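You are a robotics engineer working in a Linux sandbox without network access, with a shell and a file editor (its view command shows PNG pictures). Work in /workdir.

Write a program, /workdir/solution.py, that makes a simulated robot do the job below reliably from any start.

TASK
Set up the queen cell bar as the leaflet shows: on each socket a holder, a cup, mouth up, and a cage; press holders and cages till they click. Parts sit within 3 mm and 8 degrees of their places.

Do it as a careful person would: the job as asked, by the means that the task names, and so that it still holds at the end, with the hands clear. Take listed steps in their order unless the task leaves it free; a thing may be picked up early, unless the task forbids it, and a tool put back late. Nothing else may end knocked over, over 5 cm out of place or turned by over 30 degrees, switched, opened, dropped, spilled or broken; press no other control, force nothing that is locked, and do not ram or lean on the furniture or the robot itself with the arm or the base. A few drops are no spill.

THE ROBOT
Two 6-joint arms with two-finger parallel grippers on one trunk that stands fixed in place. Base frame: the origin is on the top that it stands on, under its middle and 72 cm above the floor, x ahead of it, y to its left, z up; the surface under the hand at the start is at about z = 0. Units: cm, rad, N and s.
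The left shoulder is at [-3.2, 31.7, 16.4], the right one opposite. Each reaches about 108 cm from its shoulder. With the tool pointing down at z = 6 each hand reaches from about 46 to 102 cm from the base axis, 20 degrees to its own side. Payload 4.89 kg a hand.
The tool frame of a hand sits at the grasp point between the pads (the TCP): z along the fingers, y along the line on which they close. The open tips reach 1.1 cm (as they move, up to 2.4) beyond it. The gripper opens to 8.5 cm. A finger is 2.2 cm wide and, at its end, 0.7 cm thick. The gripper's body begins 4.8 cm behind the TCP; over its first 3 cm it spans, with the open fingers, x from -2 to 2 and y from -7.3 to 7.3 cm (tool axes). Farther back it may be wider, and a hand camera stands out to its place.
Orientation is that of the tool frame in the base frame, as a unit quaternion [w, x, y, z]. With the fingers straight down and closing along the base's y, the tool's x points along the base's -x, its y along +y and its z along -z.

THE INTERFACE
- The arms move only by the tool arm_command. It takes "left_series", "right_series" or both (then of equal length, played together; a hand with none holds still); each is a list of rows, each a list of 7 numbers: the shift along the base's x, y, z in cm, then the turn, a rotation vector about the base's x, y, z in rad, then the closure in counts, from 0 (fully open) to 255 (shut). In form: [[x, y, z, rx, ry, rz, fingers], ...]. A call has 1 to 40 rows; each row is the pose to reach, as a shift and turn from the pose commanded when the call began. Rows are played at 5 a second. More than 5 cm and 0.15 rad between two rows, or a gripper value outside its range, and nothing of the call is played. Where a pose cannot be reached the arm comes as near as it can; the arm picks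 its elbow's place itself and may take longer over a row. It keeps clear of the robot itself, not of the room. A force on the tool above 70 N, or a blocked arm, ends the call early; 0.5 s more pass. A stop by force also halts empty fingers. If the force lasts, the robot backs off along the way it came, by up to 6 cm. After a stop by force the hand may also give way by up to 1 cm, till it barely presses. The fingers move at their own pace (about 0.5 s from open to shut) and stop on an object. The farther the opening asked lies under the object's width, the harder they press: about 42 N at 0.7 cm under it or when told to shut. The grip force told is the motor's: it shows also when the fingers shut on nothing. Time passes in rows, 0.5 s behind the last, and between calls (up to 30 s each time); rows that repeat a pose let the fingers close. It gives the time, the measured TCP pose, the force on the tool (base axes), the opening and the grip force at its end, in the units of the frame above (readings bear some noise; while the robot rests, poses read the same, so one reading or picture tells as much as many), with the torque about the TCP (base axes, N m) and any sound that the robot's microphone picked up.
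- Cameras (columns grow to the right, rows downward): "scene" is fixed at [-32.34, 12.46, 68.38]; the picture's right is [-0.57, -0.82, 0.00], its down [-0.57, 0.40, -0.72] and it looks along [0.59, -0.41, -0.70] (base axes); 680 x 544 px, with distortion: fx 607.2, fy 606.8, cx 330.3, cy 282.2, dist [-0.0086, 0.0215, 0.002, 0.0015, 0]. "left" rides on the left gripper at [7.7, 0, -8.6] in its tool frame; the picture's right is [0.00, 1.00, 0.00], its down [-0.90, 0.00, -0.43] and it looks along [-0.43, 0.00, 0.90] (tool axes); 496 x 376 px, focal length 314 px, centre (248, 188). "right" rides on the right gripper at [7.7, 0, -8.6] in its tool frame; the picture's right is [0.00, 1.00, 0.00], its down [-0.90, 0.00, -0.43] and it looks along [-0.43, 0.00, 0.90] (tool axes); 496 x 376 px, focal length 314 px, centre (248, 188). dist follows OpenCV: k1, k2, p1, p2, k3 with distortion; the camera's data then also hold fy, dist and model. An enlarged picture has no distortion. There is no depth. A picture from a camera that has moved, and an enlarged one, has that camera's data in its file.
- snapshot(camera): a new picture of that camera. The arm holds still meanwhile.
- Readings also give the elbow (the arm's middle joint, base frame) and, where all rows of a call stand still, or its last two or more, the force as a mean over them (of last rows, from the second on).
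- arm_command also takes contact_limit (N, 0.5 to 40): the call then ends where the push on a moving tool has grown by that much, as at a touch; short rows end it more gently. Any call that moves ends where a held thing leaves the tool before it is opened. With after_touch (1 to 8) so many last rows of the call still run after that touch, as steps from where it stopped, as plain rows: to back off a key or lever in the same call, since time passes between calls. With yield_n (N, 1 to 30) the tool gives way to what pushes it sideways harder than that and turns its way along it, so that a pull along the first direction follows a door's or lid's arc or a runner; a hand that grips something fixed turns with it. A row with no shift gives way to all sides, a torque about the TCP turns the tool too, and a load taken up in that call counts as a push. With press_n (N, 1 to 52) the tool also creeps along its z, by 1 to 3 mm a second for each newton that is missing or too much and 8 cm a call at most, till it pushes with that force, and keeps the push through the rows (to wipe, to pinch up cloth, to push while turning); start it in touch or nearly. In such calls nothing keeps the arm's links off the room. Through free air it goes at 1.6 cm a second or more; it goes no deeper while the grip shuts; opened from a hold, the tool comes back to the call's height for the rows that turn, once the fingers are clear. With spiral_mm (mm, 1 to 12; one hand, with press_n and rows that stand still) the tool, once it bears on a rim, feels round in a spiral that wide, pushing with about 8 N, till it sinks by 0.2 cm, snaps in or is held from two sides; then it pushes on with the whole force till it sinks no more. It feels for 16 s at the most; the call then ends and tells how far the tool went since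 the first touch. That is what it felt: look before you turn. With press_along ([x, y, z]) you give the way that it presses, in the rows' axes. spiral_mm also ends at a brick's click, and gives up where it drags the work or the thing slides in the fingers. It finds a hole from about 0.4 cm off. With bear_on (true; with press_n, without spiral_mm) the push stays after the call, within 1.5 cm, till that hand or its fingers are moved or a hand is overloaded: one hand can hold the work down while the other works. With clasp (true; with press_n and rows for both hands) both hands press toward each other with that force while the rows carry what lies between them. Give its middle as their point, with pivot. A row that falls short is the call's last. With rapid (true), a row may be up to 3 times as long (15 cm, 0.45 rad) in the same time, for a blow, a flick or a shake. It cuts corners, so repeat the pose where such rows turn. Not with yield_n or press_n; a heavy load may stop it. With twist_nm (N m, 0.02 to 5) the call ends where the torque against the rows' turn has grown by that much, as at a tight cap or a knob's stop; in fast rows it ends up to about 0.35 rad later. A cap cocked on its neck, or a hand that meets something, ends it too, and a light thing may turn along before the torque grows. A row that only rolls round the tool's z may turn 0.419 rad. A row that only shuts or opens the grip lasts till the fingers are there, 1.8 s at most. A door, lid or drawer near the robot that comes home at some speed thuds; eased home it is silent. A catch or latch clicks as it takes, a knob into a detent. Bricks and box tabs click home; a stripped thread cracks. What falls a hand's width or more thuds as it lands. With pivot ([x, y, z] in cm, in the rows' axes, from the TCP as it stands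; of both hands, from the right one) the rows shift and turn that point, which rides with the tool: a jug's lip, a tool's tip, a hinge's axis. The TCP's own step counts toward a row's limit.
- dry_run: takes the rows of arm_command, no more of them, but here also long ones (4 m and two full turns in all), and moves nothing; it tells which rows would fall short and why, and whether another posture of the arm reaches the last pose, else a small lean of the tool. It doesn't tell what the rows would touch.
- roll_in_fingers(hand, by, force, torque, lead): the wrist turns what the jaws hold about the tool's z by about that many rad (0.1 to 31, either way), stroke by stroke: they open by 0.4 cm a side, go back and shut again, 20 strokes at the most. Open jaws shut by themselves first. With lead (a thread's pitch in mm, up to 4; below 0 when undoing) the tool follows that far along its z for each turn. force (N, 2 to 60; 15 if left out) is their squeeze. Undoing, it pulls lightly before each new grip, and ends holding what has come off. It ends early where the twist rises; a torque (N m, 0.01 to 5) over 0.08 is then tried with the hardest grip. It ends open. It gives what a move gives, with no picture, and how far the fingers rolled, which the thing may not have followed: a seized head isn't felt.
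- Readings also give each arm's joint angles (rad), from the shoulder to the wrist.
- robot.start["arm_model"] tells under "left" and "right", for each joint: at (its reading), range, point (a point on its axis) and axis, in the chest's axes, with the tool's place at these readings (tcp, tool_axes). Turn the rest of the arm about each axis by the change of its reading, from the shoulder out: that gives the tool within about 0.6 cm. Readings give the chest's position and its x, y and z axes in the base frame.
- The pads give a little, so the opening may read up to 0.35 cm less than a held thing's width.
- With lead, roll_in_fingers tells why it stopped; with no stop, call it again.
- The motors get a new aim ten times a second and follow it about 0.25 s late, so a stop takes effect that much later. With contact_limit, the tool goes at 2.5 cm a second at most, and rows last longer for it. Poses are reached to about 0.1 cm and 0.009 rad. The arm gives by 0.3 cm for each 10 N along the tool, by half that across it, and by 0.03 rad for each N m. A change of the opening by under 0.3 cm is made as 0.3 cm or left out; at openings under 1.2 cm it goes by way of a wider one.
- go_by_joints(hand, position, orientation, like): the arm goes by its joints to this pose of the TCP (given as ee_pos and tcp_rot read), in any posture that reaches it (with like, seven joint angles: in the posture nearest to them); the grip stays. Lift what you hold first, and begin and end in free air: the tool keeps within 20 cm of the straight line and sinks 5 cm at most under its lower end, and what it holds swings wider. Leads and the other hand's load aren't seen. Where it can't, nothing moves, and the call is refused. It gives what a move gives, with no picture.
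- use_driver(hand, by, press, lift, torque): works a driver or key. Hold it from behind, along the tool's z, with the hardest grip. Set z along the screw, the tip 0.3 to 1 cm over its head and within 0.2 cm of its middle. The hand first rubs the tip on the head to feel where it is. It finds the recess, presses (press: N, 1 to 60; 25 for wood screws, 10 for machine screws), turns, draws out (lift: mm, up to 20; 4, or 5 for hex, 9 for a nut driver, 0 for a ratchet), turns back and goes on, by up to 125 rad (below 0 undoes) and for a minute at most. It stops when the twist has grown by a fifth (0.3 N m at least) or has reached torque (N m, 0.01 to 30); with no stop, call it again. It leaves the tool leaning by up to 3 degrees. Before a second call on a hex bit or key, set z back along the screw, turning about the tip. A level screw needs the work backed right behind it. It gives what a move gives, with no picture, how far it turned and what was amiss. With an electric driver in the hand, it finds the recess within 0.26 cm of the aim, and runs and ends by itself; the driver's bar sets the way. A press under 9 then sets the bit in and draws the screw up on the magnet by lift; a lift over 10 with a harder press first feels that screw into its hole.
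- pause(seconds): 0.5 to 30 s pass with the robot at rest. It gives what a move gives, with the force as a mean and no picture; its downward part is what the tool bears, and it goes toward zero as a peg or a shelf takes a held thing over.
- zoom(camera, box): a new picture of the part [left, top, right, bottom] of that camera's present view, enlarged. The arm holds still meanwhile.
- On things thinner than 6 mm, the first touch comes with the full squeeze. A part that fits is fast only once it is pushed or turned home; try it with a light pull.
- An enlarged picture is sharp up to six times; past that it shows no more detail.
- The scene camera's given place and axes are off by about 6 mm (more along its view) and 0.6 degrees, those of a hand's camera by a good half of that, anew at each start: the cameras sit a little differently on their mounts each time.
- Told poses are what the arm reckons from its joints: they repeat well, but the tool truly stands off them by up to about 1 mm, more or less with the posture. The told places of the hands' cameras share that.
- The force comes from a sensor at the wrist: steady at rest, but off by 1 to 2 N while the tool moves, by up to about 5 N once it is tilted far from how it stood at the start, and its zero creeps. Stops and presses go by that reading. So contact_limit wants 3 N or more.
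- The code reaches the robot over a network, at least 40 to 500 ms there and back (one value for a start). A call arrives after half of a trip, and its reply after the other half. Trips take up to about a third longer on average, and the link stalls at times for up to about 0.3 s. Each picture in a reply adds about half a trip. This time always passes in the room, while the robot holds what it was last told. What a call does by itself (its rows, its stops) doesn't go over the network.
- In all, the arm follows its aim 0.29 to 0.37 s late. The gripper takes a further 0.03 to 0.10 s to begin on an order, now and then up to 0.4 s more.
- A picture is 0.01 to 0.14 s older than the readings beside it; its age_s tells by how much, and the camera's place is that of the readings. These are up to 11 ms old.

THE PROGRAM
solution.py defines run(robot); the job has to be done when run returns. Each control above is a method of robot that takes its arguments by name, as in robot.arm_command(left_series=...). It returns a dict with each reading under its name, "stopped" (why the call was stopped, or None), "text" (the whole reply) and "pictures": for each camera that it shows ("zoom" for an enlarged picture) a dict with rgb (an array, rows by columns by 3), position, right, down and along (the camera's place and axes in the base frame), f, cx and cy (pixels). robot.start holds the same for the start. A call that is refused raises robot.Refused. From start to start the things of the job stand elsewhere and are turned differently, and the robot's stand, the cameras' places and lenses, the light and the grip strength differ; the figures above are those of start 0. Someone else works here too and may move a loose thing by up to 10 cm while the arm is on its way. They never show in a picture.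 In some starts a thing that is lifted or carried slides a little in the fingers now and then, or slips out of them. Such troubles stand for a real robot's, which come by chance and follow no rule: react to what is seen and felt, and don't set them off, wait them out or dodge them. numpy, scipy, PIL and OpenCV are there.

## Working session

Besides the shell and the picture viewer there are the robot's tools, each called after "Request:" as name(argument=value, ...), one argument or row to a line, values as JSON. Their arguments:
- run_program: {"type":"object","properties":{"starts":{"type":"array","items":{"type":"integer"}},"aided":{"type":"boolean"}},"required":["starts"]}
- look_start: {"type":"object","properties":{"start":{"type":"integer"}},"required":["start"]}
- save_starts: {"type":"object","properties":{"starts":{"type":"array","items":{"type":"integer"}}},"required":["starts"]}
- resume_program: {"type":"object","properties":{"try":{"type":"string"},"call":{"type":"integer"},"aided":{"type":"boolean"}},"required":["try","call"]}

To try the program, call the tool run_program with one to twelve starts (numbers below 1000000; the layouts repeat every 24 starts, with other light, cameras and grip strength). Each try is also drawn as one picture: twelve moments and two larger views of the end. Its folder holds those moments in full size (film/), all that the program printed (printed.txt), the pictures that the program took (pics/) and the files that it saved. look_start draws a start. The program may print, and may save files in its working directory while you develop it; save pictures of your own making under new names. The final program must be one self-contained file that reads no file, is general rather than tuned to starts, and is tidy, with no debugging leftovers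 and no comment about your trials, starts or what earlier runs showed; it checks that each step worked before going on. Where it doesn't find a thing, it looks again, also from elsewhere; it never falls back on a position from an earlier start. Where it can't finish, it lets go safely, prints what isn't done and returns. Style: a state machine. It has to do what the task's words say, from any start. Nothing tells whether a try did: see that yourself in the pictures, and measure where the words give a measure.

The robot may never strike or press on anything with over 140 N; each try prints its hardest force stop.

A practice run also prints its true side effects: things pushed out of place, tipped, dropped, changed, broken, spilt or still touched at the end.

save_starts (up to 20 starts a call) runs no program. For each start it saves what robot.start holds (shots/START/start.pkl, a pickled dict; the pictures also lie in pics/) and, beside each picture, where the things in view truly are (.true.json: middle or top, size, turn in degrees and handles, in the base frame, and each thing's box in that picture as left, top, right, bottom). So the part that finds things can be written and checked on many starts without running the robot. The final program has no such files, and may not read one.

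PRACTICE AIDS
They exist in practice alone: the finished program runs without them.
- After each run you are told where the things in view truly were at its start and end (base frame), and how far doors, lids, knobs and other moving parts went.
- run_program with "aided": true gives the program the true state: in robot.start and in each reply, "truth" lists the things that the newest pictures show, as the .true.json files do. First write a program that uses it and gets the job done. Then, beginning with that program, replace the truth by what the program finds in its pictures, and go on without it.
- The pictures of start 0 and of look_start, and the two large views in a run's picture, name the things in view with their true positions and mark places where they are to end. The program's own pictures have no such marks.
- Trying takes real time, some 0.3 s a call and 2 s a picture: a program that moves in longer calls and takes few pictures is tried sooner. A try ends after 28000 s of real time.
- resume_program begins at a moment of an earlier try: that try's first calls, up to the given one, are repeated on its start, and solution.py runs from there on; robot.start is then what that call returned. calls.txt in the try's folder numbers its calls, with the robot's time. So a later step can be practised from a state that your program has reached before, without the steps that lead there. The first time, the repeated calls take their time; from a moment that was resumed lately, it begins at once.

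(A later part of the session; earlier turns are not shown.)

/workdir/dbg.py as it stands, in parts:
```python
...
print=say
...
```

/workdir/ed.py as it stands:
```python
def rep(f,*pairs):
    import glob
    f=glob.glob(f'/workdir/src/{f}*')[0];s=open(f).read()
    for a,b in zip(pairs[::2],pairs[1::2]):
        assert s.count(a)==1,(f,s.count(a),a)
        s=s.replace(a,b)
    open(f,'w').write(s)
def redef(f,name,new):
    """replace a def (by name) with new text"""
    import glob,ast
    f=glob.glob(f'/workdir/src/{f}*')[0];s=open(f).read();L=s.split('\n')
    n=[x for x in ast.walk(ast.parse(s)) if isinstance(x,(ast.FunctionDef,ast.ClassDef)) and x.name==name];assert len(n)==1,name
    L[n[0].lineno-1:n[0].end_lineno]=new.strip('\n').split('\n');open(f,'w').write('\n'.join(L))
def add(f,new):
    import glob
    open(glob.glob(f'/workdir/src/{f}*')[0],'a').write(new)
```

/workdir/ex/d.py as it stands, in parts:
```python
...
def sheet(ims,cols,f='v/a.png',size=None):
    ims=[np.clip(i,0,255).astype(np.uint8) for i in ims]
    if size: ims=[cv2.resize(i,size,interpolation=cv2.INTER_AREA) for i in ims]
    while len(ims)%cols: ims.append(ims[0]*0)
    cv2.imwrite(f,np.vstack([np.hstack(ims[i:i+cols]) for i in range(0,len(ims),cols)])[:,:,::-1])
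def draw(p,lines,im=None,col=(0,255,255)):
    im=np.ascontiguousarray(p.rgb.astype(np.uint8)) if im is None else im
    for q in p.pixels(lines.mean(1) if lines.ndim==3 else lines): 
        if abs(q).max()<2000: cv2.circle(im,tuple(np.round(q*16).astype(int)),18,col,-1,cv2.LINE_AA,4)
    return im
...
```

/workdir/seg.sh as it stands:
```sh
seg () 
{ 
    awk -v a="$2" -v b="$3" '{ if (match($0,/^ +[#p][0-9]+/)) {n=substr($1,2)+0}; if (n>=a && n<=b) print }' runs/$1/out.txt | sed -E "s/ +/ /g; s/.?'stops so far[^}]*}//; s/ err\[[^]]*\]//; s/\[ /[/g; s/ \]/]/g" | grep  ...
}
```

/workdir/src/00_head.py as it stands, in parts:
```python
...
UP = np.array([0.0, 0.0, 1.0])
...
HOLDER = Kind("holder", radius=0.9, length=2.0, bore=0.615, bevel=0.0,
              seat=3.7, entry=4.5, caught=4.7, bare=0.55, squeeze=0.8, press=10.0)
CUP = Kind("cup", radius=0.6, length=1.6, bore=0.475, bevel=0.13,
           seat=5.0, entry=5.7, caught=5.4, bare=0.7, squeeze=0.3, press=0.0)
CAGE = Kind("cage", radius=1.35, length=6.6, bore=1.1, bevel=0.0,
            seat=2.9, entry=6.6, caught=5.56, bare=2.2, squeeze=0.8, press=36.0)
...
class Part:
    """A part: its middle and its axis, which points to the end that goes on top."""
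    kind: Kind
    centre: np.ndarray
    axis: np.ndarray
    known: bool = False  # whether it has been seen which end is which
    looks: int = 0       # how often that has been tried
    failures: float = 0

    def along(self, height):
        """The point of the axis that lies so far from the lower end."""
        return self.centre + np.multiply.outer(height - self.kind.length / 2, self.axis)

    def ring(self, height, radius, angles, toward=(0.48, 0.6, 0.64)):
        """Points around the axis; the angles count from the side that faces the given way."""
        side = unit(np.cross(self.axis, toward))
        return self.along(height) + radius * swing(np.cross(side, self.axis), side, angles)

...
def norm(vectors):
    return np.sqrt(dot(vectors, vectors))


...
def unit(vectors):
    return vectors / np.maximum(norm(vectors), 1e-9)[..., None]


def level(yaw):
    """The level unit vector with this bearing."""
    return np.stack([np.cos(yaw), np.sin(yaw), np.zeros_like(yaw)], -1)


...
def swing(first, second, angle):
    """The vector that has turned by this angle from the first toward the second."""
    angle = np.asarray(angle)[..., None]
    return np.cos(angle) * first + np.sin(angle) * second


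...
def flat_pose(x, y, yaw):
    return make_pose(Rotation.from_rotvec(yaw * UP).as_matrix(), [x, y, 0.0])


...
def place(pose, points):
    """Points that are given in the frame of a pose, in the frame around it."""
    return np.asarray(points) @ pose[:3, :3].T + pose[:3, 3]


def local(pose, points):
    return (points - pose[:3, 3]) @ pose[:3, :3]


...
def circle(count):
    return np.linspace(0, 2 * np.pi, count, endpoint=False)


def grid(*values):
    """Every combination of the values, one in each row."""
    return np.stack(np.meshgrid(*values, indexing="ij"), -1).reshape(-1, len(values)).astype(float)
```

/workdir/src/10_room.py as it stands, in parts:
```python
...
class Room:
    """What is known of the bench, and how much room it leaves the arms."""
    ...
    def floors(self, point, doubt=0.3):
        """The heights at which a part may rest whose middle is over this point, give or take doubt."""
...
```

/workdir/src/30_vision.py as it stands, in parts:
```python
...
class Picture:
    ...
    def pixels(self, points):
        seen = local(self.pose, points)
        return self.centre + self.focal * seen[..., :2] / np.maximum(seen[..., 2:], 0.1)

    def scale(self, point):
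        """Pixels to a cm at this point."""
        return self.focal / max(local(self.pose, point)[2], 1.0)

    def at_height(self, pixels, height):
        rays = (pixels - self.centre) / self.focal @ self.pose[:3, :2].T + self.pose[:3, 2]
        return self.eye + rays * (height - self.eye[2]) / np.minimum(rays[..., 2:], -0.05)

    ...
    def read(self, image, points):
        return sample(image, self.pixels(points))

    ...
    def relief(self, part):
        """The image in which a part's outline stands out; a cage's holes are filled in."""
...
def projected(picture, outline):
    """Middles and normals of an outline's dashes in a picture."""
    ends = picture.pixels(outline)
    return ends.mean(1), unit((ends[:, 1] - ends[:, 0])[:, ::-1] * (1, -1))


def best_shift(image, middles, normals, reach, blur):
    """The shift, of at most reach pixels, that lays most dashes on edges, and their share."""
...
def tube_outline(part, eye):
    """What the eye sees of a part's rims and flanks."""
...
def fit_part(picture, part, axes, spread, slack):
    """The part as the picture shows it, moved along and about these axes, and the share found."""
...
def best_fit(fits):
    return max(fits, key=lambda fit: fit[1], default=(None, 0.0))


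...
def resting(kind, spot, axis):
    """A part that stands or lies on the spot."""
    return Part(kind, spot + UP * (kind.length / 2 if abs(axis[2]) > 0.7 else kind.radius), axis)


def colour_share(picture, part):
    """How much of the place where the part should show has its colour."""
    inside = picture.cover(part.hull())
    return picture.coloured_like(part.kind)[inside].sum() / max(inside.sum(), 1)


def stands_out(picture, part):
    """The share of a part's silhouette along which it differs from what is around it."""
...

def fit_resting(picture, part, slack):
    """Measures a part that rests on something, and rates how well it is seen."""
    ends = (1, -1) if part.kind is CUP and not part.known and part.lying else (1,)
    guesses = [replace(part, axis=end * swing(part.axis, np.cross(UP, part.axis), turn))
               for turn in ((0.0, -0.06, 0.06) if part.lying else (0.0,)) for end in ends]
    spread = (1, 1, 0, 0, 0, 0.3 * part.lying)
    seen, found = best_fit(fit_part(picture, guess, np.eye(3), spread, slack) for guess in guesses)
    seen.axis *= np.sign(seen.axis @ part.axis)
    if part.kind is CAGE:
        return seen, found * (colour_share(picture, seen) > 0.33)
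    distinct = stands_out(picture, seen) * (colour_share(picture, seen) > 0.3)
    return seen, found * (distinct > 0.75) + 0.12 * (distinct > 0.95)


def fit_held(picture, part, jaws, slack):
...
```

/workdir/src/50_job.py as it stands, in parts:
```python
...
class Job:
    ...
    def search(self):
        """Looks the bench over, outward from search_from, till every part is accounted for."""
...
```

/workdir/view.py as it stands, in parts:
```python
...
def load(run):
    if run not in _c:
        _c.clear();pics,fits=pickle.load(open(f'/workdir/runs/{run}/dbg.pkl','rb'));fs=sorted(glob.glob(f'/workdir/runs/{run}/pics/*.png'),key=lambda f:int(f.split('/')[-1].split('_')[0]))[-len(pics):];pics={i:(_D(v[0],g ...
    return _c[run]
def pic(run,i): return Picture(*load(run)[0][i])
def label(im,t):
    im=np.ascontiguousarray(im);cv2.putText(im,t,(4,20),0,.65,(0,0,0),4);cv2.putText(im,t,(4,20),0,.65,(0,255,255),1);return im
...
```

```bash
cd /workdir && export OMP_NUM_THREADS=1 && . ./seg.sh; seg 022_start71 512 600 140 | grep -v "none at\|with_ends\|found 0.00\|missed" | head -90; python3 view.py 3 496 022_start71 142 152 155 158 341 365
```

```text
 #512 l n13 at[25.74 17.62 62.48] F[-0.2 0.3 0.5] w8.5/0 
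 #513 r n35 at[89.14 -38.58 35.] F[0.6 0.8 1.5] w8.5/0 
INSPECT t=1139 #514 [1, 1, 0, 0] loose 9 
 #515 r n23 at[13.94 -1.6 29.92] F[1.3 1.8 0.7] w8.5/0 
 #516 r n8 at[-3.79 -15.07 15.33] F[1.2 1.6 0.3] w8.5/0 
 p517 fit_resting holder [-5.07 -9.4 0.9] [-0.31 0.95 0.] found 1.05 d[0.04 0.13 0.] 0.1deg
APPROACH t=1149 #517 [1, 1, 0, 0] loose 9 right holder[-5.07 -9.4 0.9] [-0.31 0.95 0.] tilt -15 cost 9.1 sock None fails 0
 #518 r n5 at[-5.26 -8.93 7.79] F[1. 0.8 0.9] w3.31/0 
 p521 fit_resting holder [-5.06 -9.44 0.9] [-0.31 0.95 0.] found 1.07 d[0.01 -0.04 0.] 0.2deg
PICK t=1156 #521 [1, 1, 0, 0] loose 9 
 #522 r n10 at[-5.25 -8.88 2.79] F[1.2 0.9 0.7] w3.31/0 
 #523 r n1 at[-5.25 -8.88 2.79] F[1.2 1.3 1.5] w1.76/32 low[-4.74 -10.38 0.9] 
 #524 r n4 at[-5.15 -8.97 7.85] F[1.3 1.1 -0.5] w1.76/32 low[-4.65 -10.48 5.96] 
PUT_DOWN t=1166 #524 [1, 1, 0, 0] loose 8 
 #525 r n14 at[-6.33 -16.28 7.83] F[0.8 0.7 1.] w1.76/32 low[-7.71 -17.08 5.95] 
LET_GO t=1171 #525 [1, 1, 0, 0] loose 8 
 #526 r n15 at[-6.35 -16.21 2.81] F[0.3 0.5 1.4] w1.76/32 low[-7.72 -17. 0.92] 
 #527 r n1 at[-6.35 -16.22 2.82] F[0. 0.6 1.] w3.28/0 low[-7.72 -17.01 0.93] 
 #528 r n4 at[-6.32 -16.27 7.85] F[0.7 0.4 0.1] w3.28/0 
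APPROACH t=1178 #528 [1, 1, 0, 0] loose 9 right holder[-6.85 -16.58 0.9] [0.87 0.5 -0.] tilt 51 cost 7.4 sock 2 fails 0.5
 #529 r n14 at[-5.73 -15.96 7.58] F[2.4 0.7 1.7] w3.28/0 
 p531 fit_resting holder [-6.88 -16.49 0.9] [0.86 0.51 0.] found 0.87 d[-0.03 0.09 0.] 0.7deg
PICK t=1183 #531 [1, 1, 0, 0] loose 9 
 #532 r n11 at[-5.7 -15.76 2.53] F[2.5 0.7 1.3] w3.28/0 
 #533 r n1 at[-5.7 -15.76 2.53] F[2.5 0.8 1.3] w1.76/32 low[-7.75 -16.98 0.9] 
 p534 fit_held holder [-6.88 -16.48 0.98] [0.86 0.51 -0.] found 0.71 d[0.03 -0.01 0.06] 0.0deg
 TRUE ref holder d[0.01 -0.03 -0.02] tilt 90 yaw 121.0
 #535 r n4 at[-5.79 -15.84 7.6] F[2.6 0.9 0.5] w1.76/32 low[-7.84 -17.07 5.98] 
ALIGN t=1194 #535 [1, 1, 0, 0] loose 8 
 #536 r n22 at[21.06 -15.53 11.69] F[1.3 0.5 0.2] w1.76/33 low[20.15 -16.9 9.32] 
 #537 r n4 at[23.02 -15.93 7.9] F[2.1 0.3 1.5] w1.76/32 low[22.21 -17.35 5.51] 
 p538 bar True [20.14 -15.24] -45.13
 #539 r n1 at[23.03 -15.94 7.84] F[1.8 0.2 1.3] w1.76/32 low[22.21 -17.35 5.45] 
 p540 fit_held holder [22.2 -17.27 6.48] [-0. 0. 1.] found 0.66 d[-0. -0. 0.] 0.0deg
 TRUE held holder d[0.01 0.04 -0.07] tilt 1 yaw -18.0
INSERT t=1204 #540 [1, 1, 0, 0] loose 8 
 #541 r n1 at[23.12 -15.99 7.83] F[1.7 0.1 1.6] w1.76/32 low[22.3 -17.4 5.44] 
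 #542 r n1 at[23.12 -15.99 7.83] F[1.9 0.3 1.4] w1.76/32 low[22.3 -17.4 5.44] 
 #543 r n1 at[23.03 -15.92 7.82] F[1.9 0.1 1.3] w1.76/32 low[22.21 -17.33 5.43] 
 #544 r n1 at[23.03 -15.92 7.82] F[1.9 0.2 1.3] w1.76/32 low[22.21 -17.33 5.43] 
 #545 r n1 at[23.12 -15.99 7.82] F[2. 0. 0.9] w1.76/32 low[22.3 -17.4 5.43] 
 #546 r n1 at[23.13 -15.99 7.82] F[2.4 -0.1 1.2] w1.76/32 low[22.31 -17.4 5.43] 
 #547 r n1 at[23.04 -15.93 7.81] F[2.3 0.1 0.6] w1.76/32 low[22.22 -17.34 5.42] 
 #548 r n1 at[23.04 -15.93 7.81] F[1.8 0.3 0.8] w1.76/32 low[22.22 -17.34 5.42] 
 #549 r n9 at[23.09 -15.97 6.64] F[1.8 0. 0.] w1.76/31 low[22.27 -17.38 4.25] {'stopped': 'touch'}
 #550 r n1 at[23.1 -15.94 6.56] F[1.3 0.1 5.8] w1.76/32 low[22.28 -17.36 4.18] 
 #551 r n1 at[23.1 -15.94 6.56] F[1.2 -0.4 8.8] w1.76/32 low[22.27 -17.36 4.18] 
 #552 r n1 at[23.1 -15.93 6.51] F[1. -0.8 10.1] w1.76/32 low[22.27 -17.35 4.14] 
 #553 r n1 at[23.11 -15.93 6.43] F[1. -1.3 13.1] w1.76/32 low[22.28 -17.36 4.06] 
 #554 r n1 at[23.1 -15.94 6.44] F[1.4 -0.8 1.7] w1.76/32 low[22.28 -17.35 4.06] 
RELEASE t=1227 #554 [1, 1, 0, 0] loose 8 
 #555 r n1 at[23.11 -15.94 6.44] F[1.8 0.2 0.9] w2.77/0 
 #556 r n5 at[23.12 -15.98 12.41] F[1.7 0.1 0.2] w2.81/0 
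VERIFY t=1231 #556 [1, 1, 0, 0] loose 8 
 p557 fit_seated holder [22.29 -17.32 5.13] [-0. 0.01 1.] found 0.94 d[0.04 0.05 0.43] 0.5deg
 TRUE seated2 holder d[0.04 0.07 0.4] tilt 0 yaw -18.0
PUSH_HOME t=1231 #557 [1, 1, 0, 0] loose 8 
 #558 r n8 at[22.23 -17.35 10.62] F[0.8 0.8 0.9] w0.74/0 
 #559 r n13 at[22.3 -17.32 8.46] F[1. -0.1 1.3] w0.74/0 {'stopped': 'touch'}
 #560 r n1 at[22.31 -17.31 8.45] F[-0.6 -0.9 9.2] w0.74/0 
 #561 r n1 at[22.29 -17.36 8.19] F[0.3 0.5 11.2] w0.74/0 {'heard': 'snap'}
 #562 r n1 at[22.29 -17.36 8.2] F[1.4 0.5 1.6] w0.74/0 
 #563 r n4 at[22.18 -17.41 13.14] F[1. 0.4 -0.3] w3.28/0 
VERIFY t=1246 #563 [1, 1, 0, 0] loose 8 
 p564 fit_seated holder [22.28 -17.35 4.97] [0.01 0.01 1.] found 1.00 d[0.02 0.01 0.27] 0.5deg
 TRUE seated2 holder d[0.04 0.07 0.1] tilt 0 yaw -18.0
SEARCH t=1246 #564 [1, 1, 1, 0] loose 8 
 #565 r n12 at[17.67 -7.7 24.41] F[1. -0.2 0.5] w8.5/0 
 p567 find_part holder [29.78 -17.28 0.9] [-0.26 0.96 0.] found 1.04
INSPECT t=1250 #569 [1, 1, 1, 0] loose 9 
 #570 r n6 at[27.9 -9.51 14.05] F[0.8 -0.5 1.5] w8.5/0 
 p571 fit_resting holder [29.72 -17.3 0.9] [-0.26 0.97 0.] found 1.09 d[-0.06 -0.03 0.] 0.1deg
APPROACH t=1258 #571 [1, 1, 1, 0] loose 9 right holder[29.72 -17.3 0.9] [0.26 -0.97 -0.] tilt -15 cost 13.8 sock None fails 0
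 #572 r n15 at[30.32 -17.12 7.86] F[0.3 0.2 1.] w2.89/0 
 p574 fit_resting holder [29.73 -17.2 0.9] [0.26 -0.97 0.] found 1.08 d[0.01 0.1 0.] 0.2deg
PICK t=1267 #574 [1, 1, 1, 0] loose 9 
 #575 r n11 at[30.21 -17.04 2.82] F[0.4 -0.1 1.5] w2.89/0 
 #576 r n1 at[30.21 -17.04 2.83] F[0.5 0.2 1.5] w1.99/45 low[29.46 -16.22 0.91] 
 #577 r n4 at[30.2 -17.1 7.81] F[0.6 -0.1 0.6] w1.99/45 low[29.45 -16.25 5.89] 
PUT_DOWN t=1276 #577 [1, 1, 1, 0] loose 8 
 #578 r n16 at[34.28 -34.49 7.85] F[0.8 0.7 0.4] w1.99/45 low[33.3 -35. 5.92] 
LET_GO t=1280 #578 [1, 1, 1, 0] loose 8 
 #579 r n15 at[34.29 -34.49 2.85] F[0.8 0.6 0.6] w1.99/45 low[33.31 -35. 0.92] 
 #580 r n1 at[34.29 -34.49 2.85] F[1. 0.9 0.4] w3.51/0 low[33.31 -35. 0.92] 
 #581 r n4 at[34.26 -34.5 7.87] F[1.1 0.2 -0.2] w3.51/0 
APPROACH t=1288 #581 [1, 1, 1, 0] loose 9 right holder[34.3 -35.01 0.9] [1. -0. 0.] tilt 62 cost 6.1 sock 3 fails 0.5
 #582 r n18 at[35.99 -35. 7.32] F[2.9 1.6 1.] w3.24/0 
 p585 fit_resting holder [34.38 -35.1 0.9] [1. 0.01 0.] found 0.96 d[0.09 -0.1 0.] 0.5deg
PICK t=1294 #585 [1, 1, 1, 0] loose 9 
 #586 r n10 at[35.91 -35.11 2.3] F[3.1 1.5 1.4] w3.2/0 
```

View /workdir/v/a.png

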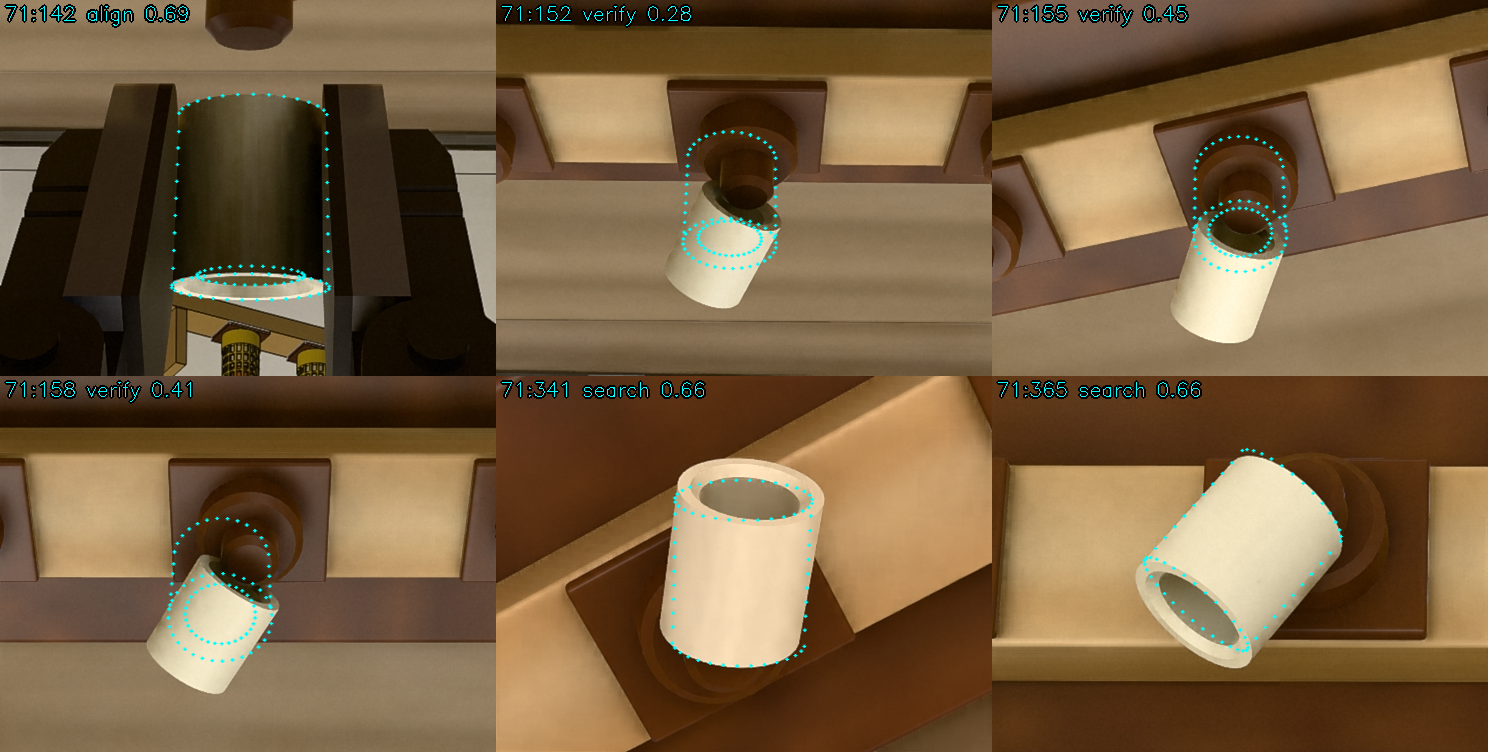

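```bash
cd /workdir && export OMP_NUM_THREADS=1 && cat ex/h5.py; cat > ex/h6.py <<'E'
import re,glob,sys,numpy as np
np.set_printoptions(precision=2,suppress=True)
V=lambda s:np.array(s.split(),float)
R=[]
for f in sorted(sum((glob.glob(f'runs/{a}*/out.txt') for a in sys.argv[1:]),[])):
    T=open(f).read()
    for m in re.finditer(r'TRUE held holder[^\n]*\nINSERT(.*?)\nRELEASE.*?VERIFY.*?TRUE seated\d holder d\[([^\]]*)\] tilt (\d+)',T,re.S):
        L=[l for l in m[1].split('\n')[1:] if 'low[' in l]
        if 'ALIGN' in m[1]: continue
        low=np.array([V(re.search(r'low\[([^\]]*)',l)[1]) for l in L]);F=np.array([V(re.search(r'F\[([^\]]*)',l)[1]) for l in L])
        i=[k for k,l in enumerate(L) if ' n1 ' not in l][0];j=F[:,2].argmax()
        R.append((low[:,2].min(),low[i,2],int(m[3]),V(m[2])[2],np.hypot(*(F[j]-F[i])[:2]),F[j,2],f[5:16],L[i].split()[0]))
R.sort(reverse=True)
for r in R[:26]: print(np.array(r[:6]),*r[6:])
print(len(R),np.histogram([r[0] for r in R],np.arange(3.6,4.45,.05)))
E
python3 ex/h6.py 020 021 022
```

```text
import re,glob,sys,numpy as np
for f in sorted(glob.glob(f'/workdir/runs/{sys.argv[1]}*/out.txt')):
    L=open(f).read().split('\n')
    for i,l in enumerate(L):
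        if l.startswith('INSERT'):
            j=i+1
            while j<len(L) and L[j].startswith(' '): j+=1
            t=next((x for x in L[j:j+9] if 'TRUE seated' in x),'')
            if len(sys.argv)>2 and sys.argv[2] not in t: continue
            o=[np.hypot(*map(float,re.search(r'\[(.*?)\]',x)[1].split()[:2])).round(2) for x in L[i:j] if 'OFFSET' in x]
            lows=[re.search(r'low\[(.*?)\]',x)[1].split()[2]+'s'*(' n2 ' in x)+'!'*('snap' in x) for x in L[i+1:j] if 'low[' in x]
            print(f.split('/')[3][9:],l.split()[2],*o,*lows[1:],'|',re.sub(' +',' ',t[15:]))
[ 4.57  4.59  2.    0.8   2.46 11.2 ] 020_start50 #217
[ 4.42  4.42  0.    0.7   4.37 11.8 ] 020_start52 #58
[ 4.36  4.4   0.    0.7   3.9  12.3 ] 021_start65 #59
[ 4.34  4.38  0.    0.7   1.97 10.2 ] 022_start78 #125
[ 4.33  4.45  1.    0.6   1.   12.1 ] 022_start74 #49
[ 4.33  4.44 18.    0.8   1.89 10.9 ] 021_start69 #171
[ 4.33  4.43  1.    0.7   3.26 10.  ] 020_start56 #53
[ 4.33  4.41  0.    0.7   2.28 10.  ] 022_start75 #131
[ 4.33  4.39  0.    0.6   3.81 10.  ] 021_start61 #123
[ 4.33  4.38  0.    0.6   0.95 11.7 ] 021_start69 #95
[ 4.32  4.4   1.    0.6   3.82 10.  ] 021_start62 #133
[ 4.32  4.37  0.    0.6   2.5  10.6 ] 021_start66 #46
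[ 4.31  4.43 11.    0.8   3.07 11.2 ] 020_start59 #50
[ 4.31  4.43  1.    0.8   3.05 11.4 ] 022_start81 #58
[ 4.31  4.42  4.    0.5   0.81 10.4 ] 022_start75 #96
[ 4.31  4.41  0.    0.8   1.6  11.2 ] 022_start80 #84
[ 4.31  4.41  0.    0.6   3.94 11.3 ] 020_start55 #50
[ 4.31  4.4   1.    0.6   2.3  12.2 ] 022_start73 #84
[ 4.31  4.38  1.    0.6   1.02 10.2 ] 021_start67 #87
[ 4.31  4.36  0.    0.6   0.73 10.1 ] 021_start49 #169
[ 4.3   4.44  9.    0.8   0.67 11.3 ] 020_start48 #101
[ 4.3   4.44  1.    0.8   0.98 10.7 ] 021_start60 #86
[ 4.3   4.43  0.    0.6   3.41 11.1 ] 020_start50 #91
[ 4.3   4.42  3.    0.8   1.56 10.7 ] 022_start76 #50
[ 4.3   4.41  0.    0.6   3.89 12.  ] 020_start53 #43
[ 4.3   4.4   2.    0.8   3.55 10.3 ] 020_start53 #78
141 (array([ 0,  0,  0,  0,  0,  0,  0,  0,  1,  5,  9, 33, 31, 29, 30,  1]), array([3.6 , 3.65, 3.7 , 3.75, 3.8 , 3.85, 3.9 , 3.95, 4.  , 4.05, 4.1 ,
       4.15, 4.2 , 4.25, 4.3 , 4.35, 4.4 ]))
```

```bash
cd /workdir && export OMP_NUM_THREADS=1 && cat > ex/per.py <<'E'
import re,glob,collections
D=collections.defaultdict(list)
for f in sorted(glob.glob('runs/0[12]*/out.txt')):
    for l in open(f):
        m=re.search(r'p(\d+) missed (cup holder|cell cup|cell cage) \[(.*?)\] (\d+) \[(.*?)\]',l)
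        if m: D[(f.split('/')[1],m[2],m[3],int(m[4]),tuple(round(float(x),1) for x in m[5].split()[:2]))].append(int(m[1]))
E=collections.defaultdict(list)
for k,v in D.items(): E[k[:4]]+=[k[4]]+v
for k,v in E.items():
    z=float(k[2].split(',')[2])
    if 4<k[3]%90<86 or z>3: print(k,v[0],[x for x in v if isinstance(x,int)][:8])
E
python3 ex/per.py; grep -h PHANTOM runs/01[5-9]*/out.txt | wc -l;  grep PHANTOM runs/01[5-9]*/out.txt | cut -c6-130 | awk -F: '!s[$1]++'
```

```text
('016_start21', 'cup holder', '20.5, -15.7, 5.0', 22) (-9.3, 0.1) [131, 141, 149, 158, 167, 175, 179, 182]
('016_start21', 'cup holder', '20.9, -15.9, 4.8', 9) (-9.0, 0.1) [383, 390, 400, 405, 415, 423, 432, 439]
('016_start21', 'cup holder', '20.8, -15.9, 4.7', 4) (-9.1, 0.0) [529, 539, 545, 553, 559, 567, 573, 580]
('016_start21', 'cup holder', '20.3, -16.0, 5.0', 37) (-9.3, -0.3) [953, 961, 965, 973, 984]
('016_start23', 'cup holder', '22.3, -17.6, 4.9', 19) (3.2, -0.2) [100, 108, 119, 127, 133, 138, 144, 151]
('016_start23', 'cup holder', '22.3, -17.3, 4.7', 0) (3.0, 0.1) [470, 473, 475, 482, 486, 495, 501, 511]
('016_start7', 'cup holder', '27.7, -0.4, 3.6', 180) (0.5, -0.9) [159, 163]
('017_start30', 'cup holder', '29.6, 16.5, 6.1', 3) (-11.0, 0.8) [260, 267, 276, 286, 290, 298, 304, 308]
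('017_start30', 'cup holder', '29.0, 8.0, 4.7', 14) (-2.5, 0.2) [260, 267, 276, 286, 290, 298, 304, 308]
('017_start38', 'cup holder', '20.5, -16.3, 5.1', 30) (-8.9, -0.6) [270, 277, 282, 286, 291, 293, 296, 298]
('017_start45', 'cup holder', '28.6, -25.5, 4.7', 79) (3.4, -1.3) [300, 305, 311, 319]
('021_start49', 'cell cup', '16.5, -15.9, 4.6', 0) (6.0, -12.0) [410, 437, 455, 475, 502, 512, 522, 533]
('021_start49', 'cell cup', '13.5, -10.7, 4.6', 0) (0.8, -15.0) [410, 437, 455, 475, 502, 512, 522, 533]
('021_start49', 'cell cup', '7.5, -0.4, 4.6', 0) (-9.5, -21.0) [410, 437, 455, 475, 502, 512, 522, 533]
('021_start49', 'cell cup', '10.5, -5.6, 4.6', 0) (-4.3, -18.0) [410, 437, 455, 475, 502, 512, 522, 533]
('021_start49', 'cup holder', '13.5, -10.8, 3.5', 0) (0.9, -15.0) [410, 437, 455, 475, 502, 512, 522, 533]
('021_start49', 'cell cage', '10.5, -5.6, 5.0', 0) (-4.3, -18.0) [410, 437, 455, 475, 502, 512, 522, 533]
('021_start49', 'cup holder', '10.5, -5.6, 3.5', 0) (-4.3, -18.0) [410, 437, 455, 475, 502, 512, 522, 533]
('021_start49', 'cell cage', '13.5, -10.8, 5.0', 0) (0.9, -15.0) [410, 437, 455, 475, 502, 512, 522, 533]
('021_start49', 'cup holder', '16.5, -16.0, 3.5', 0) (6.1, -12.0) [410, 437, 455, 475, 502, 512, 522, 533]
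('021_start49', 'cell cage', '7.4, -0.4, 5.0', 0) (-9.5, -21.1) [410, 437, 455, 475, 502, 512, 522, 533]
('021_start49', 'cup holder', '7.4, -0.4, 3.5', 0) (-9.5, -21.1) [410, 437, 455, 475, 502, 512, 522, 533]
('021_start49', 'cell cage', '16.5, -16.0, 5.0', 0) (6.1, -12.0) [410, 437, 455, 475, 502, 512, 522, 533]
('022_start71', 'cup holder', '23.6, -17.0, 4.7', 79) (3.7, 1.2) [160, 169, 175, 184, 187, 192, 197, 201]
10
016_start11/out.txt:PHANTOM 338 cage [ 26.04 -19.52   3.95] ([44.6, -22.2, 1.4], 90)
016_start12/out.txt:PHANTOM 67 holder [ 33.13 -13.28   1.  ] None
016_start21/out.txt:PHANTOM 541 holder [ 20.98 -15.74   3.6 ] ([20.8, -15.9, 4.7], 4)
016_start23/out.txt:PHANTOM 29 cage [ 17.38 -12.31   3.95] ([17.0, -33.2, 1.4], 90)
016_start7/out.txt:PHANTOM 287 cup [38.22  7.57  0.8 ] None
017_start38/out.txt:PHANTOM 273 cage [ 21.48 -16.5    3.95] ([31.4, -13.0, 1.4], 90)
017_start45/out.txt:PHANTOM 320 holder [ 28.67 -24.67   3.5 ] ([28.6, -25.5, 4.7], 79)
```

```bash
cd /workdir && export OMP_NUM_THREADS=1 && python3 - <<'E'
from ed import *
rep('00','''    failures: float = 0
''','''    failures: float = 0
    lodged: bool = False  # caught on the bar or its cradle, at any height and slope
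''')
redef('30','fit_resting','''
def fit_resting(picture, part, slack):
    """Measures a part that rests on something, and rates how well it is seen."""
    ends = (1, -1) if part.kind is CUP and not part.known and part.lying else (1,)
    guesses = [replace(part, axis=end * place(flat_pose(0, 0, turn), part.axis))
               for turn in ((0.0, -0.06, 0.06) if part.lying else (0.0,)) for end in ends]
    spread = (1, 1, 1, 0.3, 0.3, 0.3) if part.lodged else (1, 1, 0, 0, 0, 0.3 * part.lying)
    seen, found = best_fit(fit_part(picture, guess, np.eye(3), spread, slack) for guess in guesses)
    seen.axis *= np.sign(seen.axis @ part.axis)
    if part.kind is CAGE:
        return seen, found * (colour_share(picture, seen) > 0.33)
    distinct = stands_out(picture, seen) * (colour_share(picture, seen) > 0.3)
    return seen, found * (distinct > 0.75) + 0.12 * (distinct > 0.95)
''')
redef('30','find_part','''
def rough_fits(picture, kind, point, floor, axes):
    """Parts with these axes on the floor, in about the direction of the point; the likeliest first."""
    image, size = picture.relief(Part(kind, point, UP)), kind.length * picture.scale(point)
    pixel, scored = picture.pixels(point), []
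    for axis in axes:
        height = resting(kind, floor * UP, axis).centre[2]
        outline = tube_outline(Part(kind, picture.at_height(pixel, height), axis), picture.eye)
        shift, score = best_shift(image, *projected(picture, outline), 0.45 * size, 1.0 + 0.02 * size)
        scored.append((score + 0.3 * (axis is UP), Part(kind, picture.at_height(pixel + shift, height), axis)))
    return [part for _, part in sorted(scored, key=lambda each: -each[0])]


def find_resting(picture, kind, point, room):
    """The part that stands or lies in the direction of the point, and how well it is seen."""
    fits = []
    for floor in room.floors(point, 4.0):
        guesses = [guess for guess in rough_fits(picture, kind, point, floor, [UP, *level(circle(15) / 2)])
                   if floor in room.floors(guess.centre, 0.8)]
        for guess in guesses[:4]:
            part, found = fit_resting(picture, guess, 0.1)
            if floor in room.floors(part.centre) and (kind is CAGE or stands_out(picture, part) > 0.93):
                fits.append((part, found - 0.05 * (part.lying != (kind is CAGE))))
    return best_fit(fits)


def find_lodged(picture, kind, point, room):
    """The same for a part that leans on the bar or its cradle."""
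    yaws, slopes = grid(circle(16), [0.2, 0.6, 1.1]).T
    fits = [fit_resting(picture, replace(guess, lodged=True), 0.1)
            for floor in room.floors(point, 4.0) - {0.0}
            for guess in rough_fits(picture, kind, point, floor, swing(level(yaws), UP, slopes))[:3]]
    return best_fit(fit for fit in fits if kind is CAGE or stands_out(picture, fit[0]) > 0.93)
''')
E
cat > ex/per2.py <<'E'
__name__='x';exec(open('/workdir/view.py').read())
import re
def room_of(run,i):
    pics,fits=load(run);room=Room([]);room.bar=[f for f in fits if f[0]=='bar' and f[2]<=max(i,12)][-1][4][0]
    for l in open(f'runs/{run}/out.txt'):
        m=re.match(r'[A-Z_]+ t=\d+ #(\d+) (\[.*?\])',l)
        if m and int(m[1])<i: room.mounted=eval(m[2])
    return room
if len(sys.argv)>1 and sys.argv[1]=='pos':
  for run,c,t,a,b in [('022_start71',(23.6,-17,4.7),79,160,440),('017_start45',(28.6,-25.5,4.7),79,300,325),('017_start38',(20.5,-16.3,5.1),30,270,330),('016_start21',(20.5,-15.7,5),22,131,200),('016_start21',(20.3,-16,5),37,953,1000),('016_start23',(22.3,-17.6,4.9),19,100,160)]:
    for f in [f for f in load(run)[1] if f[0]=='find_part' and a<=f[2]<=b and f[3][0] is HOLDER]:
        p=pic(run,f[2])
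        if norm(p.at_height(p.pixels(f[3][1]),c[2])-c)>1.2: continue
        room=room_of(run,f[2]);t0=time.time();r=find_resting(p,*f[3],room);t1=time.time();q=find_lodged(p,*f[3],room)
        print(run,f[2],f'h{p.eye[2]:.0f} old {f[4][1]:.2f} rest {r[1]:.2f} lodged {q[1]:.2f}',q[0] and (q[0].centre-c,round(np.degrees(np.arccos(abs(q[0].axis[2])))),t),f'{t1-t0:.1f} {time.time()-t1:.1f}s',flush=True)
E
python3 ex/per2.py pos
```

```text
022_start71 172 h27 old 0.57 rest 0.57 lodged 0.70 (array([-0.22, -0.39, -0.65]), 88, 79) 0.7 1.7s
022_start71 178 h27 old 0.00 rest 0.00 lodged 0.64 (array([ 0.65,  0.33, -0.78]), 58, 79) 1.3 1.7s
022_start71 185 h27 old 0.00 rest 0.00 lodged 0.82 (array([ 0.11, -0.02,  0.12]), 83, 79) 0.6 1.6s
022_start71 188 h27 old 0.51 rest 0.51 lodged 0.95 (array([-0.02, -0.1 ,  0.17]), 79, 79) 1.3 1.7s
022_start71 194 h27 old 0.00 rest 0.00 lodged 0.59 (array([ 0.84, -0.09, -0.93]), 79, 79) 0.9 1.2s
022_start71 199 h27 old 0.00 rest 0.00 lodged 1.04 (array([-0.02,  0.2 ,  0.37]), 80, 79) 0.6 1.8s
022_start71 330 h27 old 0.59 rest 0.59 lodged 0.76 (array([-0.37,  0.05,  0.27]), 75, 79) 1.6 1.6s
022_start71 334 h27 old 0.00 rest 0.00 lodged 1.09 (array([-0.12,  0.19,  0.36]), 80, 79) 0.8 1.8s
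022_start71 337 h28 old 0.55 rest 0.55 lodged 0.89 (array([-0.27,  0.01,  0.38]), 77, 79) 1.2 1.7s
022_start71 341 h27 old 0.66 rest 0.66 lodged 0.77 (array([-0.02,  0.09,  0.38]), 82, 79) 0.9 1.7s
022_start71 365 h27 old 0.66 rest 0.66 lodged 0.90 (array([0.11, 0.14, 0.36]), 82, 79) 0.6 1.7s
022_start71 378 h27 old 0.59 rest 0.59 lodged 0.76 (array([-0.36, -0.6 , -1.02]), 90, 79) 0.6 1.8s
022_start71 384 h27 old 0.00 rest 0.00 lodged 0.52 (array([-0.56, -0.28,  0.97]), 31, 79) 1.2 1.6s
022_start71 389 h27 old 0.00 rest 0.00 lodged 1.12 (array([ 0.12, -0.  ,  0.18]), 79, 79) 0.6 1.6s
022_start71 392 h27 old 0.60 rest 0.60 lodged 0.76 (array([ 0.15,  0.95, -1.4 ]), 58, 79) 1.3 1.7s
022_start71 397 h27 old 0.00 rest 0.00 lodged 1.06 (array([-0.02,  0.22,  0.35]), 80, 79) 0.6 2.2s
022_start71 401 h27 old 0.00 rest 0.00 lodged 0.67 (array([ 0.71, -0.06, -0.73]), 77, 79) 1.4 1.5s
017_start45 308 h27 old 0.59 rest 0.59 lodged 0.81 (array([-0.1 , -0.01,  0.23]), 80, 79) 1.2 2.5s
017_start45 313 h27 old 0.00 rest 0.00 lodged 0.90 (array([0.06, 0.24, 0.36]), 76, 79) 1.9 2.1s
017_start45 320 h27 old 0.65 rest 0.65 lodged 0.80 (array([-0.04, -0.04,  0.11]), 26, 79) 0.9 2.3s
016_start21 144 h27 old 0.00 rest 0.45 lodged 1.10 (array([-0.15, -0.09,  0.18]), 22, 22) 1.4 1.3s
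016_start21 150 h27 old 0.34 rest 0.41 lodged 1.12 (array([ 0.  , -0.02,  0.24]), 22, 22) 1.4 1.5s
016_start21 162 h27 old 0.00 rest 0.62 lodged 0.85 (array([-0.07, -0.07,  0.07]), 26, 22) 1.7 1.5s
016_start21 172 h27 old 0.00 rest 0.68 lodged 0.94 (array([ 0.09, -0.07,  0.24]), 26, 22) 1.4 1.5s
016_start21 177 h27 old 0.00 rest 0.00 lodged 0.68 (array([ 0.38, -0.46, -0.59]), 26, 22) 2.0 2.2s
016_start21 968 h28 old 0.55 rest 0.69 lodged 0.79 (array([-0.1 , -0.05,  0.12]), 37, 37) 1.3 1.6s
016_start21 977 h27 old 0.00 rest 0.71 lodged 1.12 (array([0.02, 0.  , 0.17]), 37, 37) 1.8 1.9s
016_start21 986 h28 old 0.00 rest 0.00 lodged 0.70 (array([-0.02, -0.31,  0.37]), 25, 37) 1.1 1.8s
016_start21 998 h29 old 0.39 rest 0.70 lodged 1.10 (array([ 0.02, -0.05,  0.18]), 37, 37) 1.3 1.9s
016_start23 112 h27 old 0.00 rest 0.57 lodged 0.75 (array([0.05, 0.01, 0.11]), 23, 19) 1.4 2.0s
016_start23 122 h27 old 0.29 rest 0.29 lodged 0.69 (array([-0.47, -0.18,  0.86]), 23, 19) 1.4 1.5s
016_start23 128 h27 old 0.00 rest 0.51 lodged 0.74 (array([-0.14,  0.04, -0.42]), 56, 19) 1.4 1.5s
016_start23 134 h27 old 0.49 rest 0.52 lodged 1.04 (array([0.17, 0.15, 0.05]), 30, 19) 1.6 1.5s
016_start23 141 h27 old 0.00 rest 0.00 lodged 0.00 None 1.3 1.7s
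016_start23 145 h27 old 0.00 rest 0.60 lodged 0.88 (array([0.01, 0.27, 0.37]), 22, 19) 1.5 1.8s
```

```bash
cd /workdir && export OMP_NUM_THREADS=1 && cat > ex/per3.py <<'E'
exec(open('ex/per2.py').read())
ims=[]
for run,i in [('022_start71',172),('022_start71',178),('022_start71',330),('022_start71',341),('022_start71',194),('016_start21',968),('016_start23',112),('016_start23',141)]:
    f=[f for f in load(run)[1] if f[0]=='find_part' and f[2]==i][0];p=pic(run,i);q=find_lodged(p,*f[3],room_of(run,i))
    im=draw(p,tube_outline(q[0],p.eye)) if q[0] else p.rgb.astype(np.uint8)
    ims.append(label(draw(p,f[3][1][None],np.ascontiguousarray(im),(255,0,0)),f'{i} {q[1]:.2f}'))
sheet(ims,4,size=(380,288))
E
python3 ex/per3.py
```

```text
(no output)
```

View /workdir/v/a.png

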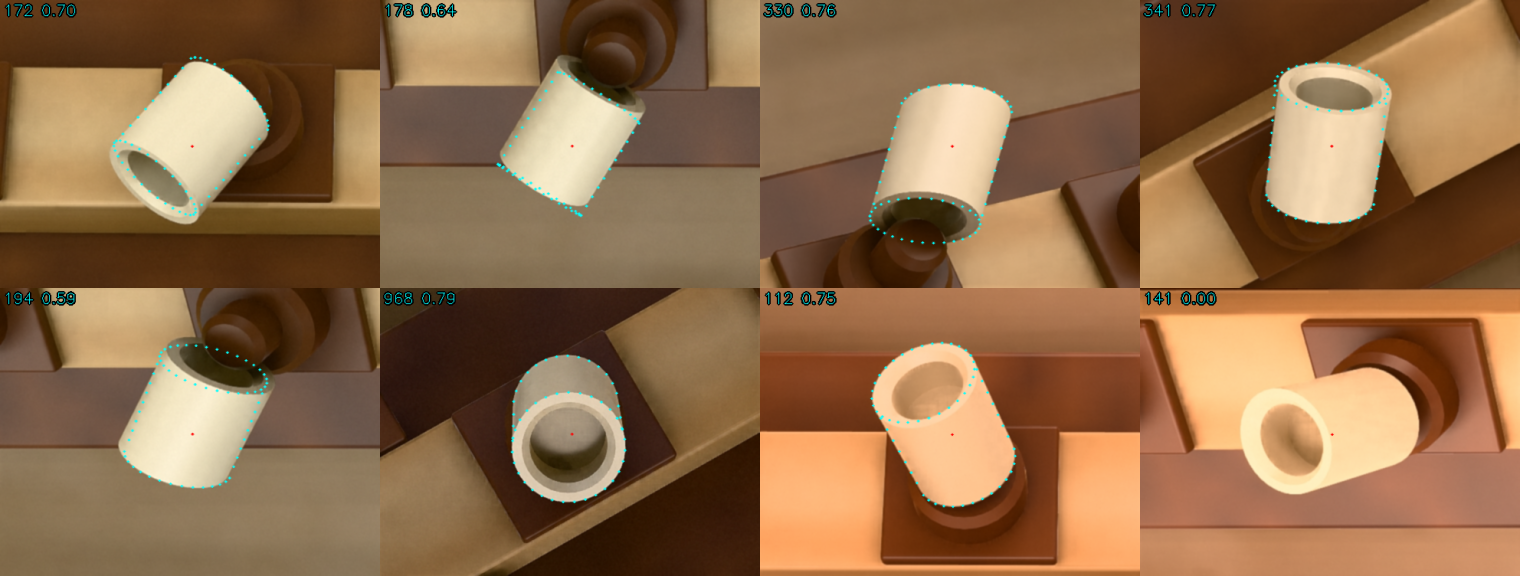

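```bash
cd /workdir && export OMP_NUM_THREADS=1 && python3 - <<'E'
from ed import *
redef('30','fit_resting','''
def fit_level(picture, part, slack):
    """Measures a part that stands or lies on a level surface."""
    ends = (1, -1) if part.kind is CUP and not part.known and part.lying else (1,)
    guesses = [replace(part, axis=end * swing(part.axis, np.cross(UP, part.axis), turn))
               for turn in ((0.0, -0.06, 0.06) if part.lying else (0.0,)) for end in ends]
    spread = (1, 1, 0, 0, 0, 0.3 * part.lying)
    return best_fit(fit_part(picture, guess, np.eye(3), spread, slack) for guess in guesses)


def fit_lodged(picture, part, slack):
    """Measures a part at any height and slope, starting anew from around the best fit."""
    chance, best, guess = np.random.default_rng(0), (part, 0.0), part
    for _ in range(12):
        best = best_fit([best, fit_part(picture, guess, np.eye(3), (1, 1, 1, 0.3, 0.3, 0.3), slack)])
        centre, axis = best[0].centre, best[0].axis
        guess = replace(part, centre=centre + chance.normal(0, 0.9) * unit(picture.eye - centre),
                        axis=unit(axis + chance.normal(0, 0.3 / part.kind.length, 3)))
    return best


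def fit_resting(picture, part, slack):
    """Measures a part that rests on something, and rates how well it is seen."""
    seen, found = (fit_lodged if part.lodged else fit_level)(picture, part, slack)
    seen = replace(seen, axis=seen.axis * np.sign(seen.axis @ part.axis))
    if part.kind is CAGE:
        return seen, found * (colour_share(picture, seen) > 0.33)
    distinct = stands_out(picture, seen) * (colour_share(picture, seen) > 0.3)
    return seen, found * (distinct > 0.75) + 0.12 * (distinct > 0.95)
''')
rep('30','swing(level(yaws), UP, slopes))[:3]]','swing(level(yaws), UP, slopes))[:2]]')
E
python3 ex/per2.py pos | sed -E 's/array//; s/ +/ /g; s/old.*lodged//'
```

```text
022_start71 172 h27  1.12 (([0.07, 0.05, 0.17]), 79, 79) 1.2 4.4s
022_start71 178 h27  0.85 (([-0.21, -0.12, 0.42]), 76, 79) 1.7 3.7s
022_start71 185 h27  1.12 (([ 0.14, -0.01, 0.17]), 79, 79) 0.9 4.0s
022_start71 188 h27  1.04 (([-0.03, -0.13, 0.21]), 79, 79) 1.8 4.2s
022_start71 194 h27  1.02 (([-0.17, -0.02, 0.17]), 79, 79) 1.1 3.1s
022_start71 199 h27  1.06 (([-0.02, 0.19, 0.36]), 80, 79) 0.8 5.0s
022_start71 330 h27  1.01 (([-0.24, 0.03, 0.12]), 79, 79) 2.5 4.4s
022_start71 334 h27  1.09 (([-0.12, 0.19, 0.36]), 80, 79) 1.1 5.7s
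022_start71 337 h28  0.98 (([-0.16, 0.03, 0.13]), 79, 79) 1.7 4.2s
022_start71 341 h27  1.12 (([-0.06, 0.04, 0.24]), 79, 79) 1.3 4.1s
022_start71 365 h27  1.12 (([0.06, 0.05, 0.16]), 79, 79) 0.9 4.3s
022_start71 378 h27  1.12 (([0.05, 0.03, 0.16]), 79, 79) 0.7 4.6s
022_start71 384 h27  0.87 (([ 0.41, 0.21, -0.55]), 72, 79) 1.8 5.2s
022_start71 389 h27  1.12 (([ 0.12, -0.01, 0.17]), 79, 79) 0.8 4.7s
022_start71 392 h27  1.04 (([-0.03, -0.1 , 0.23]), 79, 79) 1.9 4.2s
022_start71 397 h27  1.06 (([-0.02, 0.2 , 0.33]), 80, 79) 0.9 4.6s
022_start71 401 h27  0.73 (([ 1.08, -0. , -1.03]), 64, 79) 1.3 2.6s
017_start45 308 h27  1.10 (([-0.1 , 0.02, 0.16]), 79, 79) 1.3 4.4s
017_start45 313 h27  0.98 (([-0.02, 0.11, 0.12]), 80, 79) 2.2 3.7s
017_start45 320 h27  0.75 (([-0. , -0.21, 0.59]), 18, 79) 1.1 4.5s
016_start21 144 h27  1.10 (([-0.14, -0.09, 0.17]), 22, 22) 1.6 4.3s
016_start21 150 h27  1.12 (([ 0. , -0.02, 0.24]), 22, 22) 2.4 5.2s
016_start21 162 h27  1.12 (([-0.07, -0.14, 0.18]), 22, 22) 1.5 3.9s
016_start21 172 h27  1.12 (([ 0.04, -0.07, 0.16]), 22, 22) 1.4 4.7s
016_start21 177 h27  0.77 (([ 0.34, -0.39, -0.65]), 24, 22) 2.3 5.3s
016_start21 968 h28  1.12 (([-0.11, -0.05, 0.17]), 37, 37) 1.4 4.3s
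016_start21 977 h27  1.12 (([0.02, 0. , 0.16]), 37, 37) 1.3 3.2s
016_start21 986 h28  0.88 (([-0.07, 0.11, -0.36]), 42, 37) 1.0 3.2s
016_start21 998 h29  1.12 (([ 0.02, -0.05, 0.18]), 37, 37) 1.2 3.3s
016_start23 112 h27  1.12 (([0.08, 0.07, 0.22]), 19, 19) 1.8 3.6s
016_start23 122 h27  0.73 (([ 0.48, 0.22, -0.92]), 22, 19) 1.4 4.0s
016_start23 128 h27  1.12 (([0.17, 0.02, 0.21]), 19, 19) 1.4 3.3s
016_start23 134 h27  1.12 (([ 0.01, -0.18, 0.26]), 19, 19) 1.4 3.8s
016_start23 141 h27  0.00 None 1.3 4.8s
016_start23 145 h27  1.09 (([0.02, 0.14, 0.2 ]), 19, 19) 1.3 3.2s
```

```bash
cd /workdir && export OMP_NUM_THREADS=1 && python3 - <<'E'
from ed import *
redef('30','find_lodged','''
def find_lodged(picture, kind, point, room):
    """The same for a part that leans on the bar or its cradle."""
    yaws, slopes = grid(circle(16), [0.2, 0.6, 1.1]).T
    guesses = [replace(guess, lodged=True) for floor in room.floors(point, 4.0) - {0.0}
               for guess in rough_fits(picture, kind, point, floor, swing(level(yaws), UP, slopes))[:2]]
    fits = [fit_resting(picture, guess, 0.1) for guess in guesses if colour_share(picture, guess) > 0.3]
    return best_fit(fit for fit in fits if kind is CAGE or stands_out(picture, fit[0]) > 0.93)
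''')
E
cat > ex/per4.py <<'E'
exec(open('ex/per2.py').read())
runs=sorted(os.path.basename(os.path.dirname(f)) for f in glob.glob('runs/0[12]*/dbg.pkl'))
runs=[r for r in runs if r>='015' and r not in('021_start49','020_start49')][int(sys.argv[1])::2]
n=0;T=0
for run in runs:
    k=0
    for f in [f for f in load(run)[1] if f[0]=='find_part' and f[4][1]<.9 and f[2]>45]:
        room=room_of(run,f[2])
        if room.floors(f[3][1],4.)=={0.}: continue
        k+=1
        if k>14: break
        p=pic(run,f[2]);t0=time.time();q=find_lodged(p,*f[3],room);T+=time.time()-t0;n+=1
        if q[1]>.75: print(run,f[2],q[0].kind.name,f'old {f[4][1]:.2f} lodged {q[1]:.2f}',local(room.bar,q[0].centre),round(np.degrees(np.arccos(abs(q[0].axis[2])))),f[4][0] and local(room.bar,f[4][0].centre),flush=True)
print(n,T)
E
python3 ex/per4.py 0 > /tmp/a0 & timeout 560 python3 ex/per4.py 1 > /tmp/a1; wait; cat /tmp/a0 /tmp/a1 | sed -E 's/ +/ /g'
```

```text
Traceback (most recent call last):
  File "/workdir/ex/per4.py", line 12, in <module>
    p=pic(run,f[2]);t0=time.time();q=find_lodged(p,*f[3],room);T+=time.time()-t0;n+=1
                                     ~~~~~~~~~~~^^^^^^^^^^^^^^
TypeError: find_lodged() takes 4 positional arguments but 5 were given
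Traceback (most recent call last):
  File "/workdir/ex/per4.py", line 12, in <module>
    p=pic(run,f[2]);t0=time.time();q=find_lodged(p,*f[3],room);T+=time.time()-t0;n+=1
                                     ~~~~~~~~~~~^^^^^^^^^^^^^^
TypeError: find_lodged() takes 4 positional arguments but 5 were given
```

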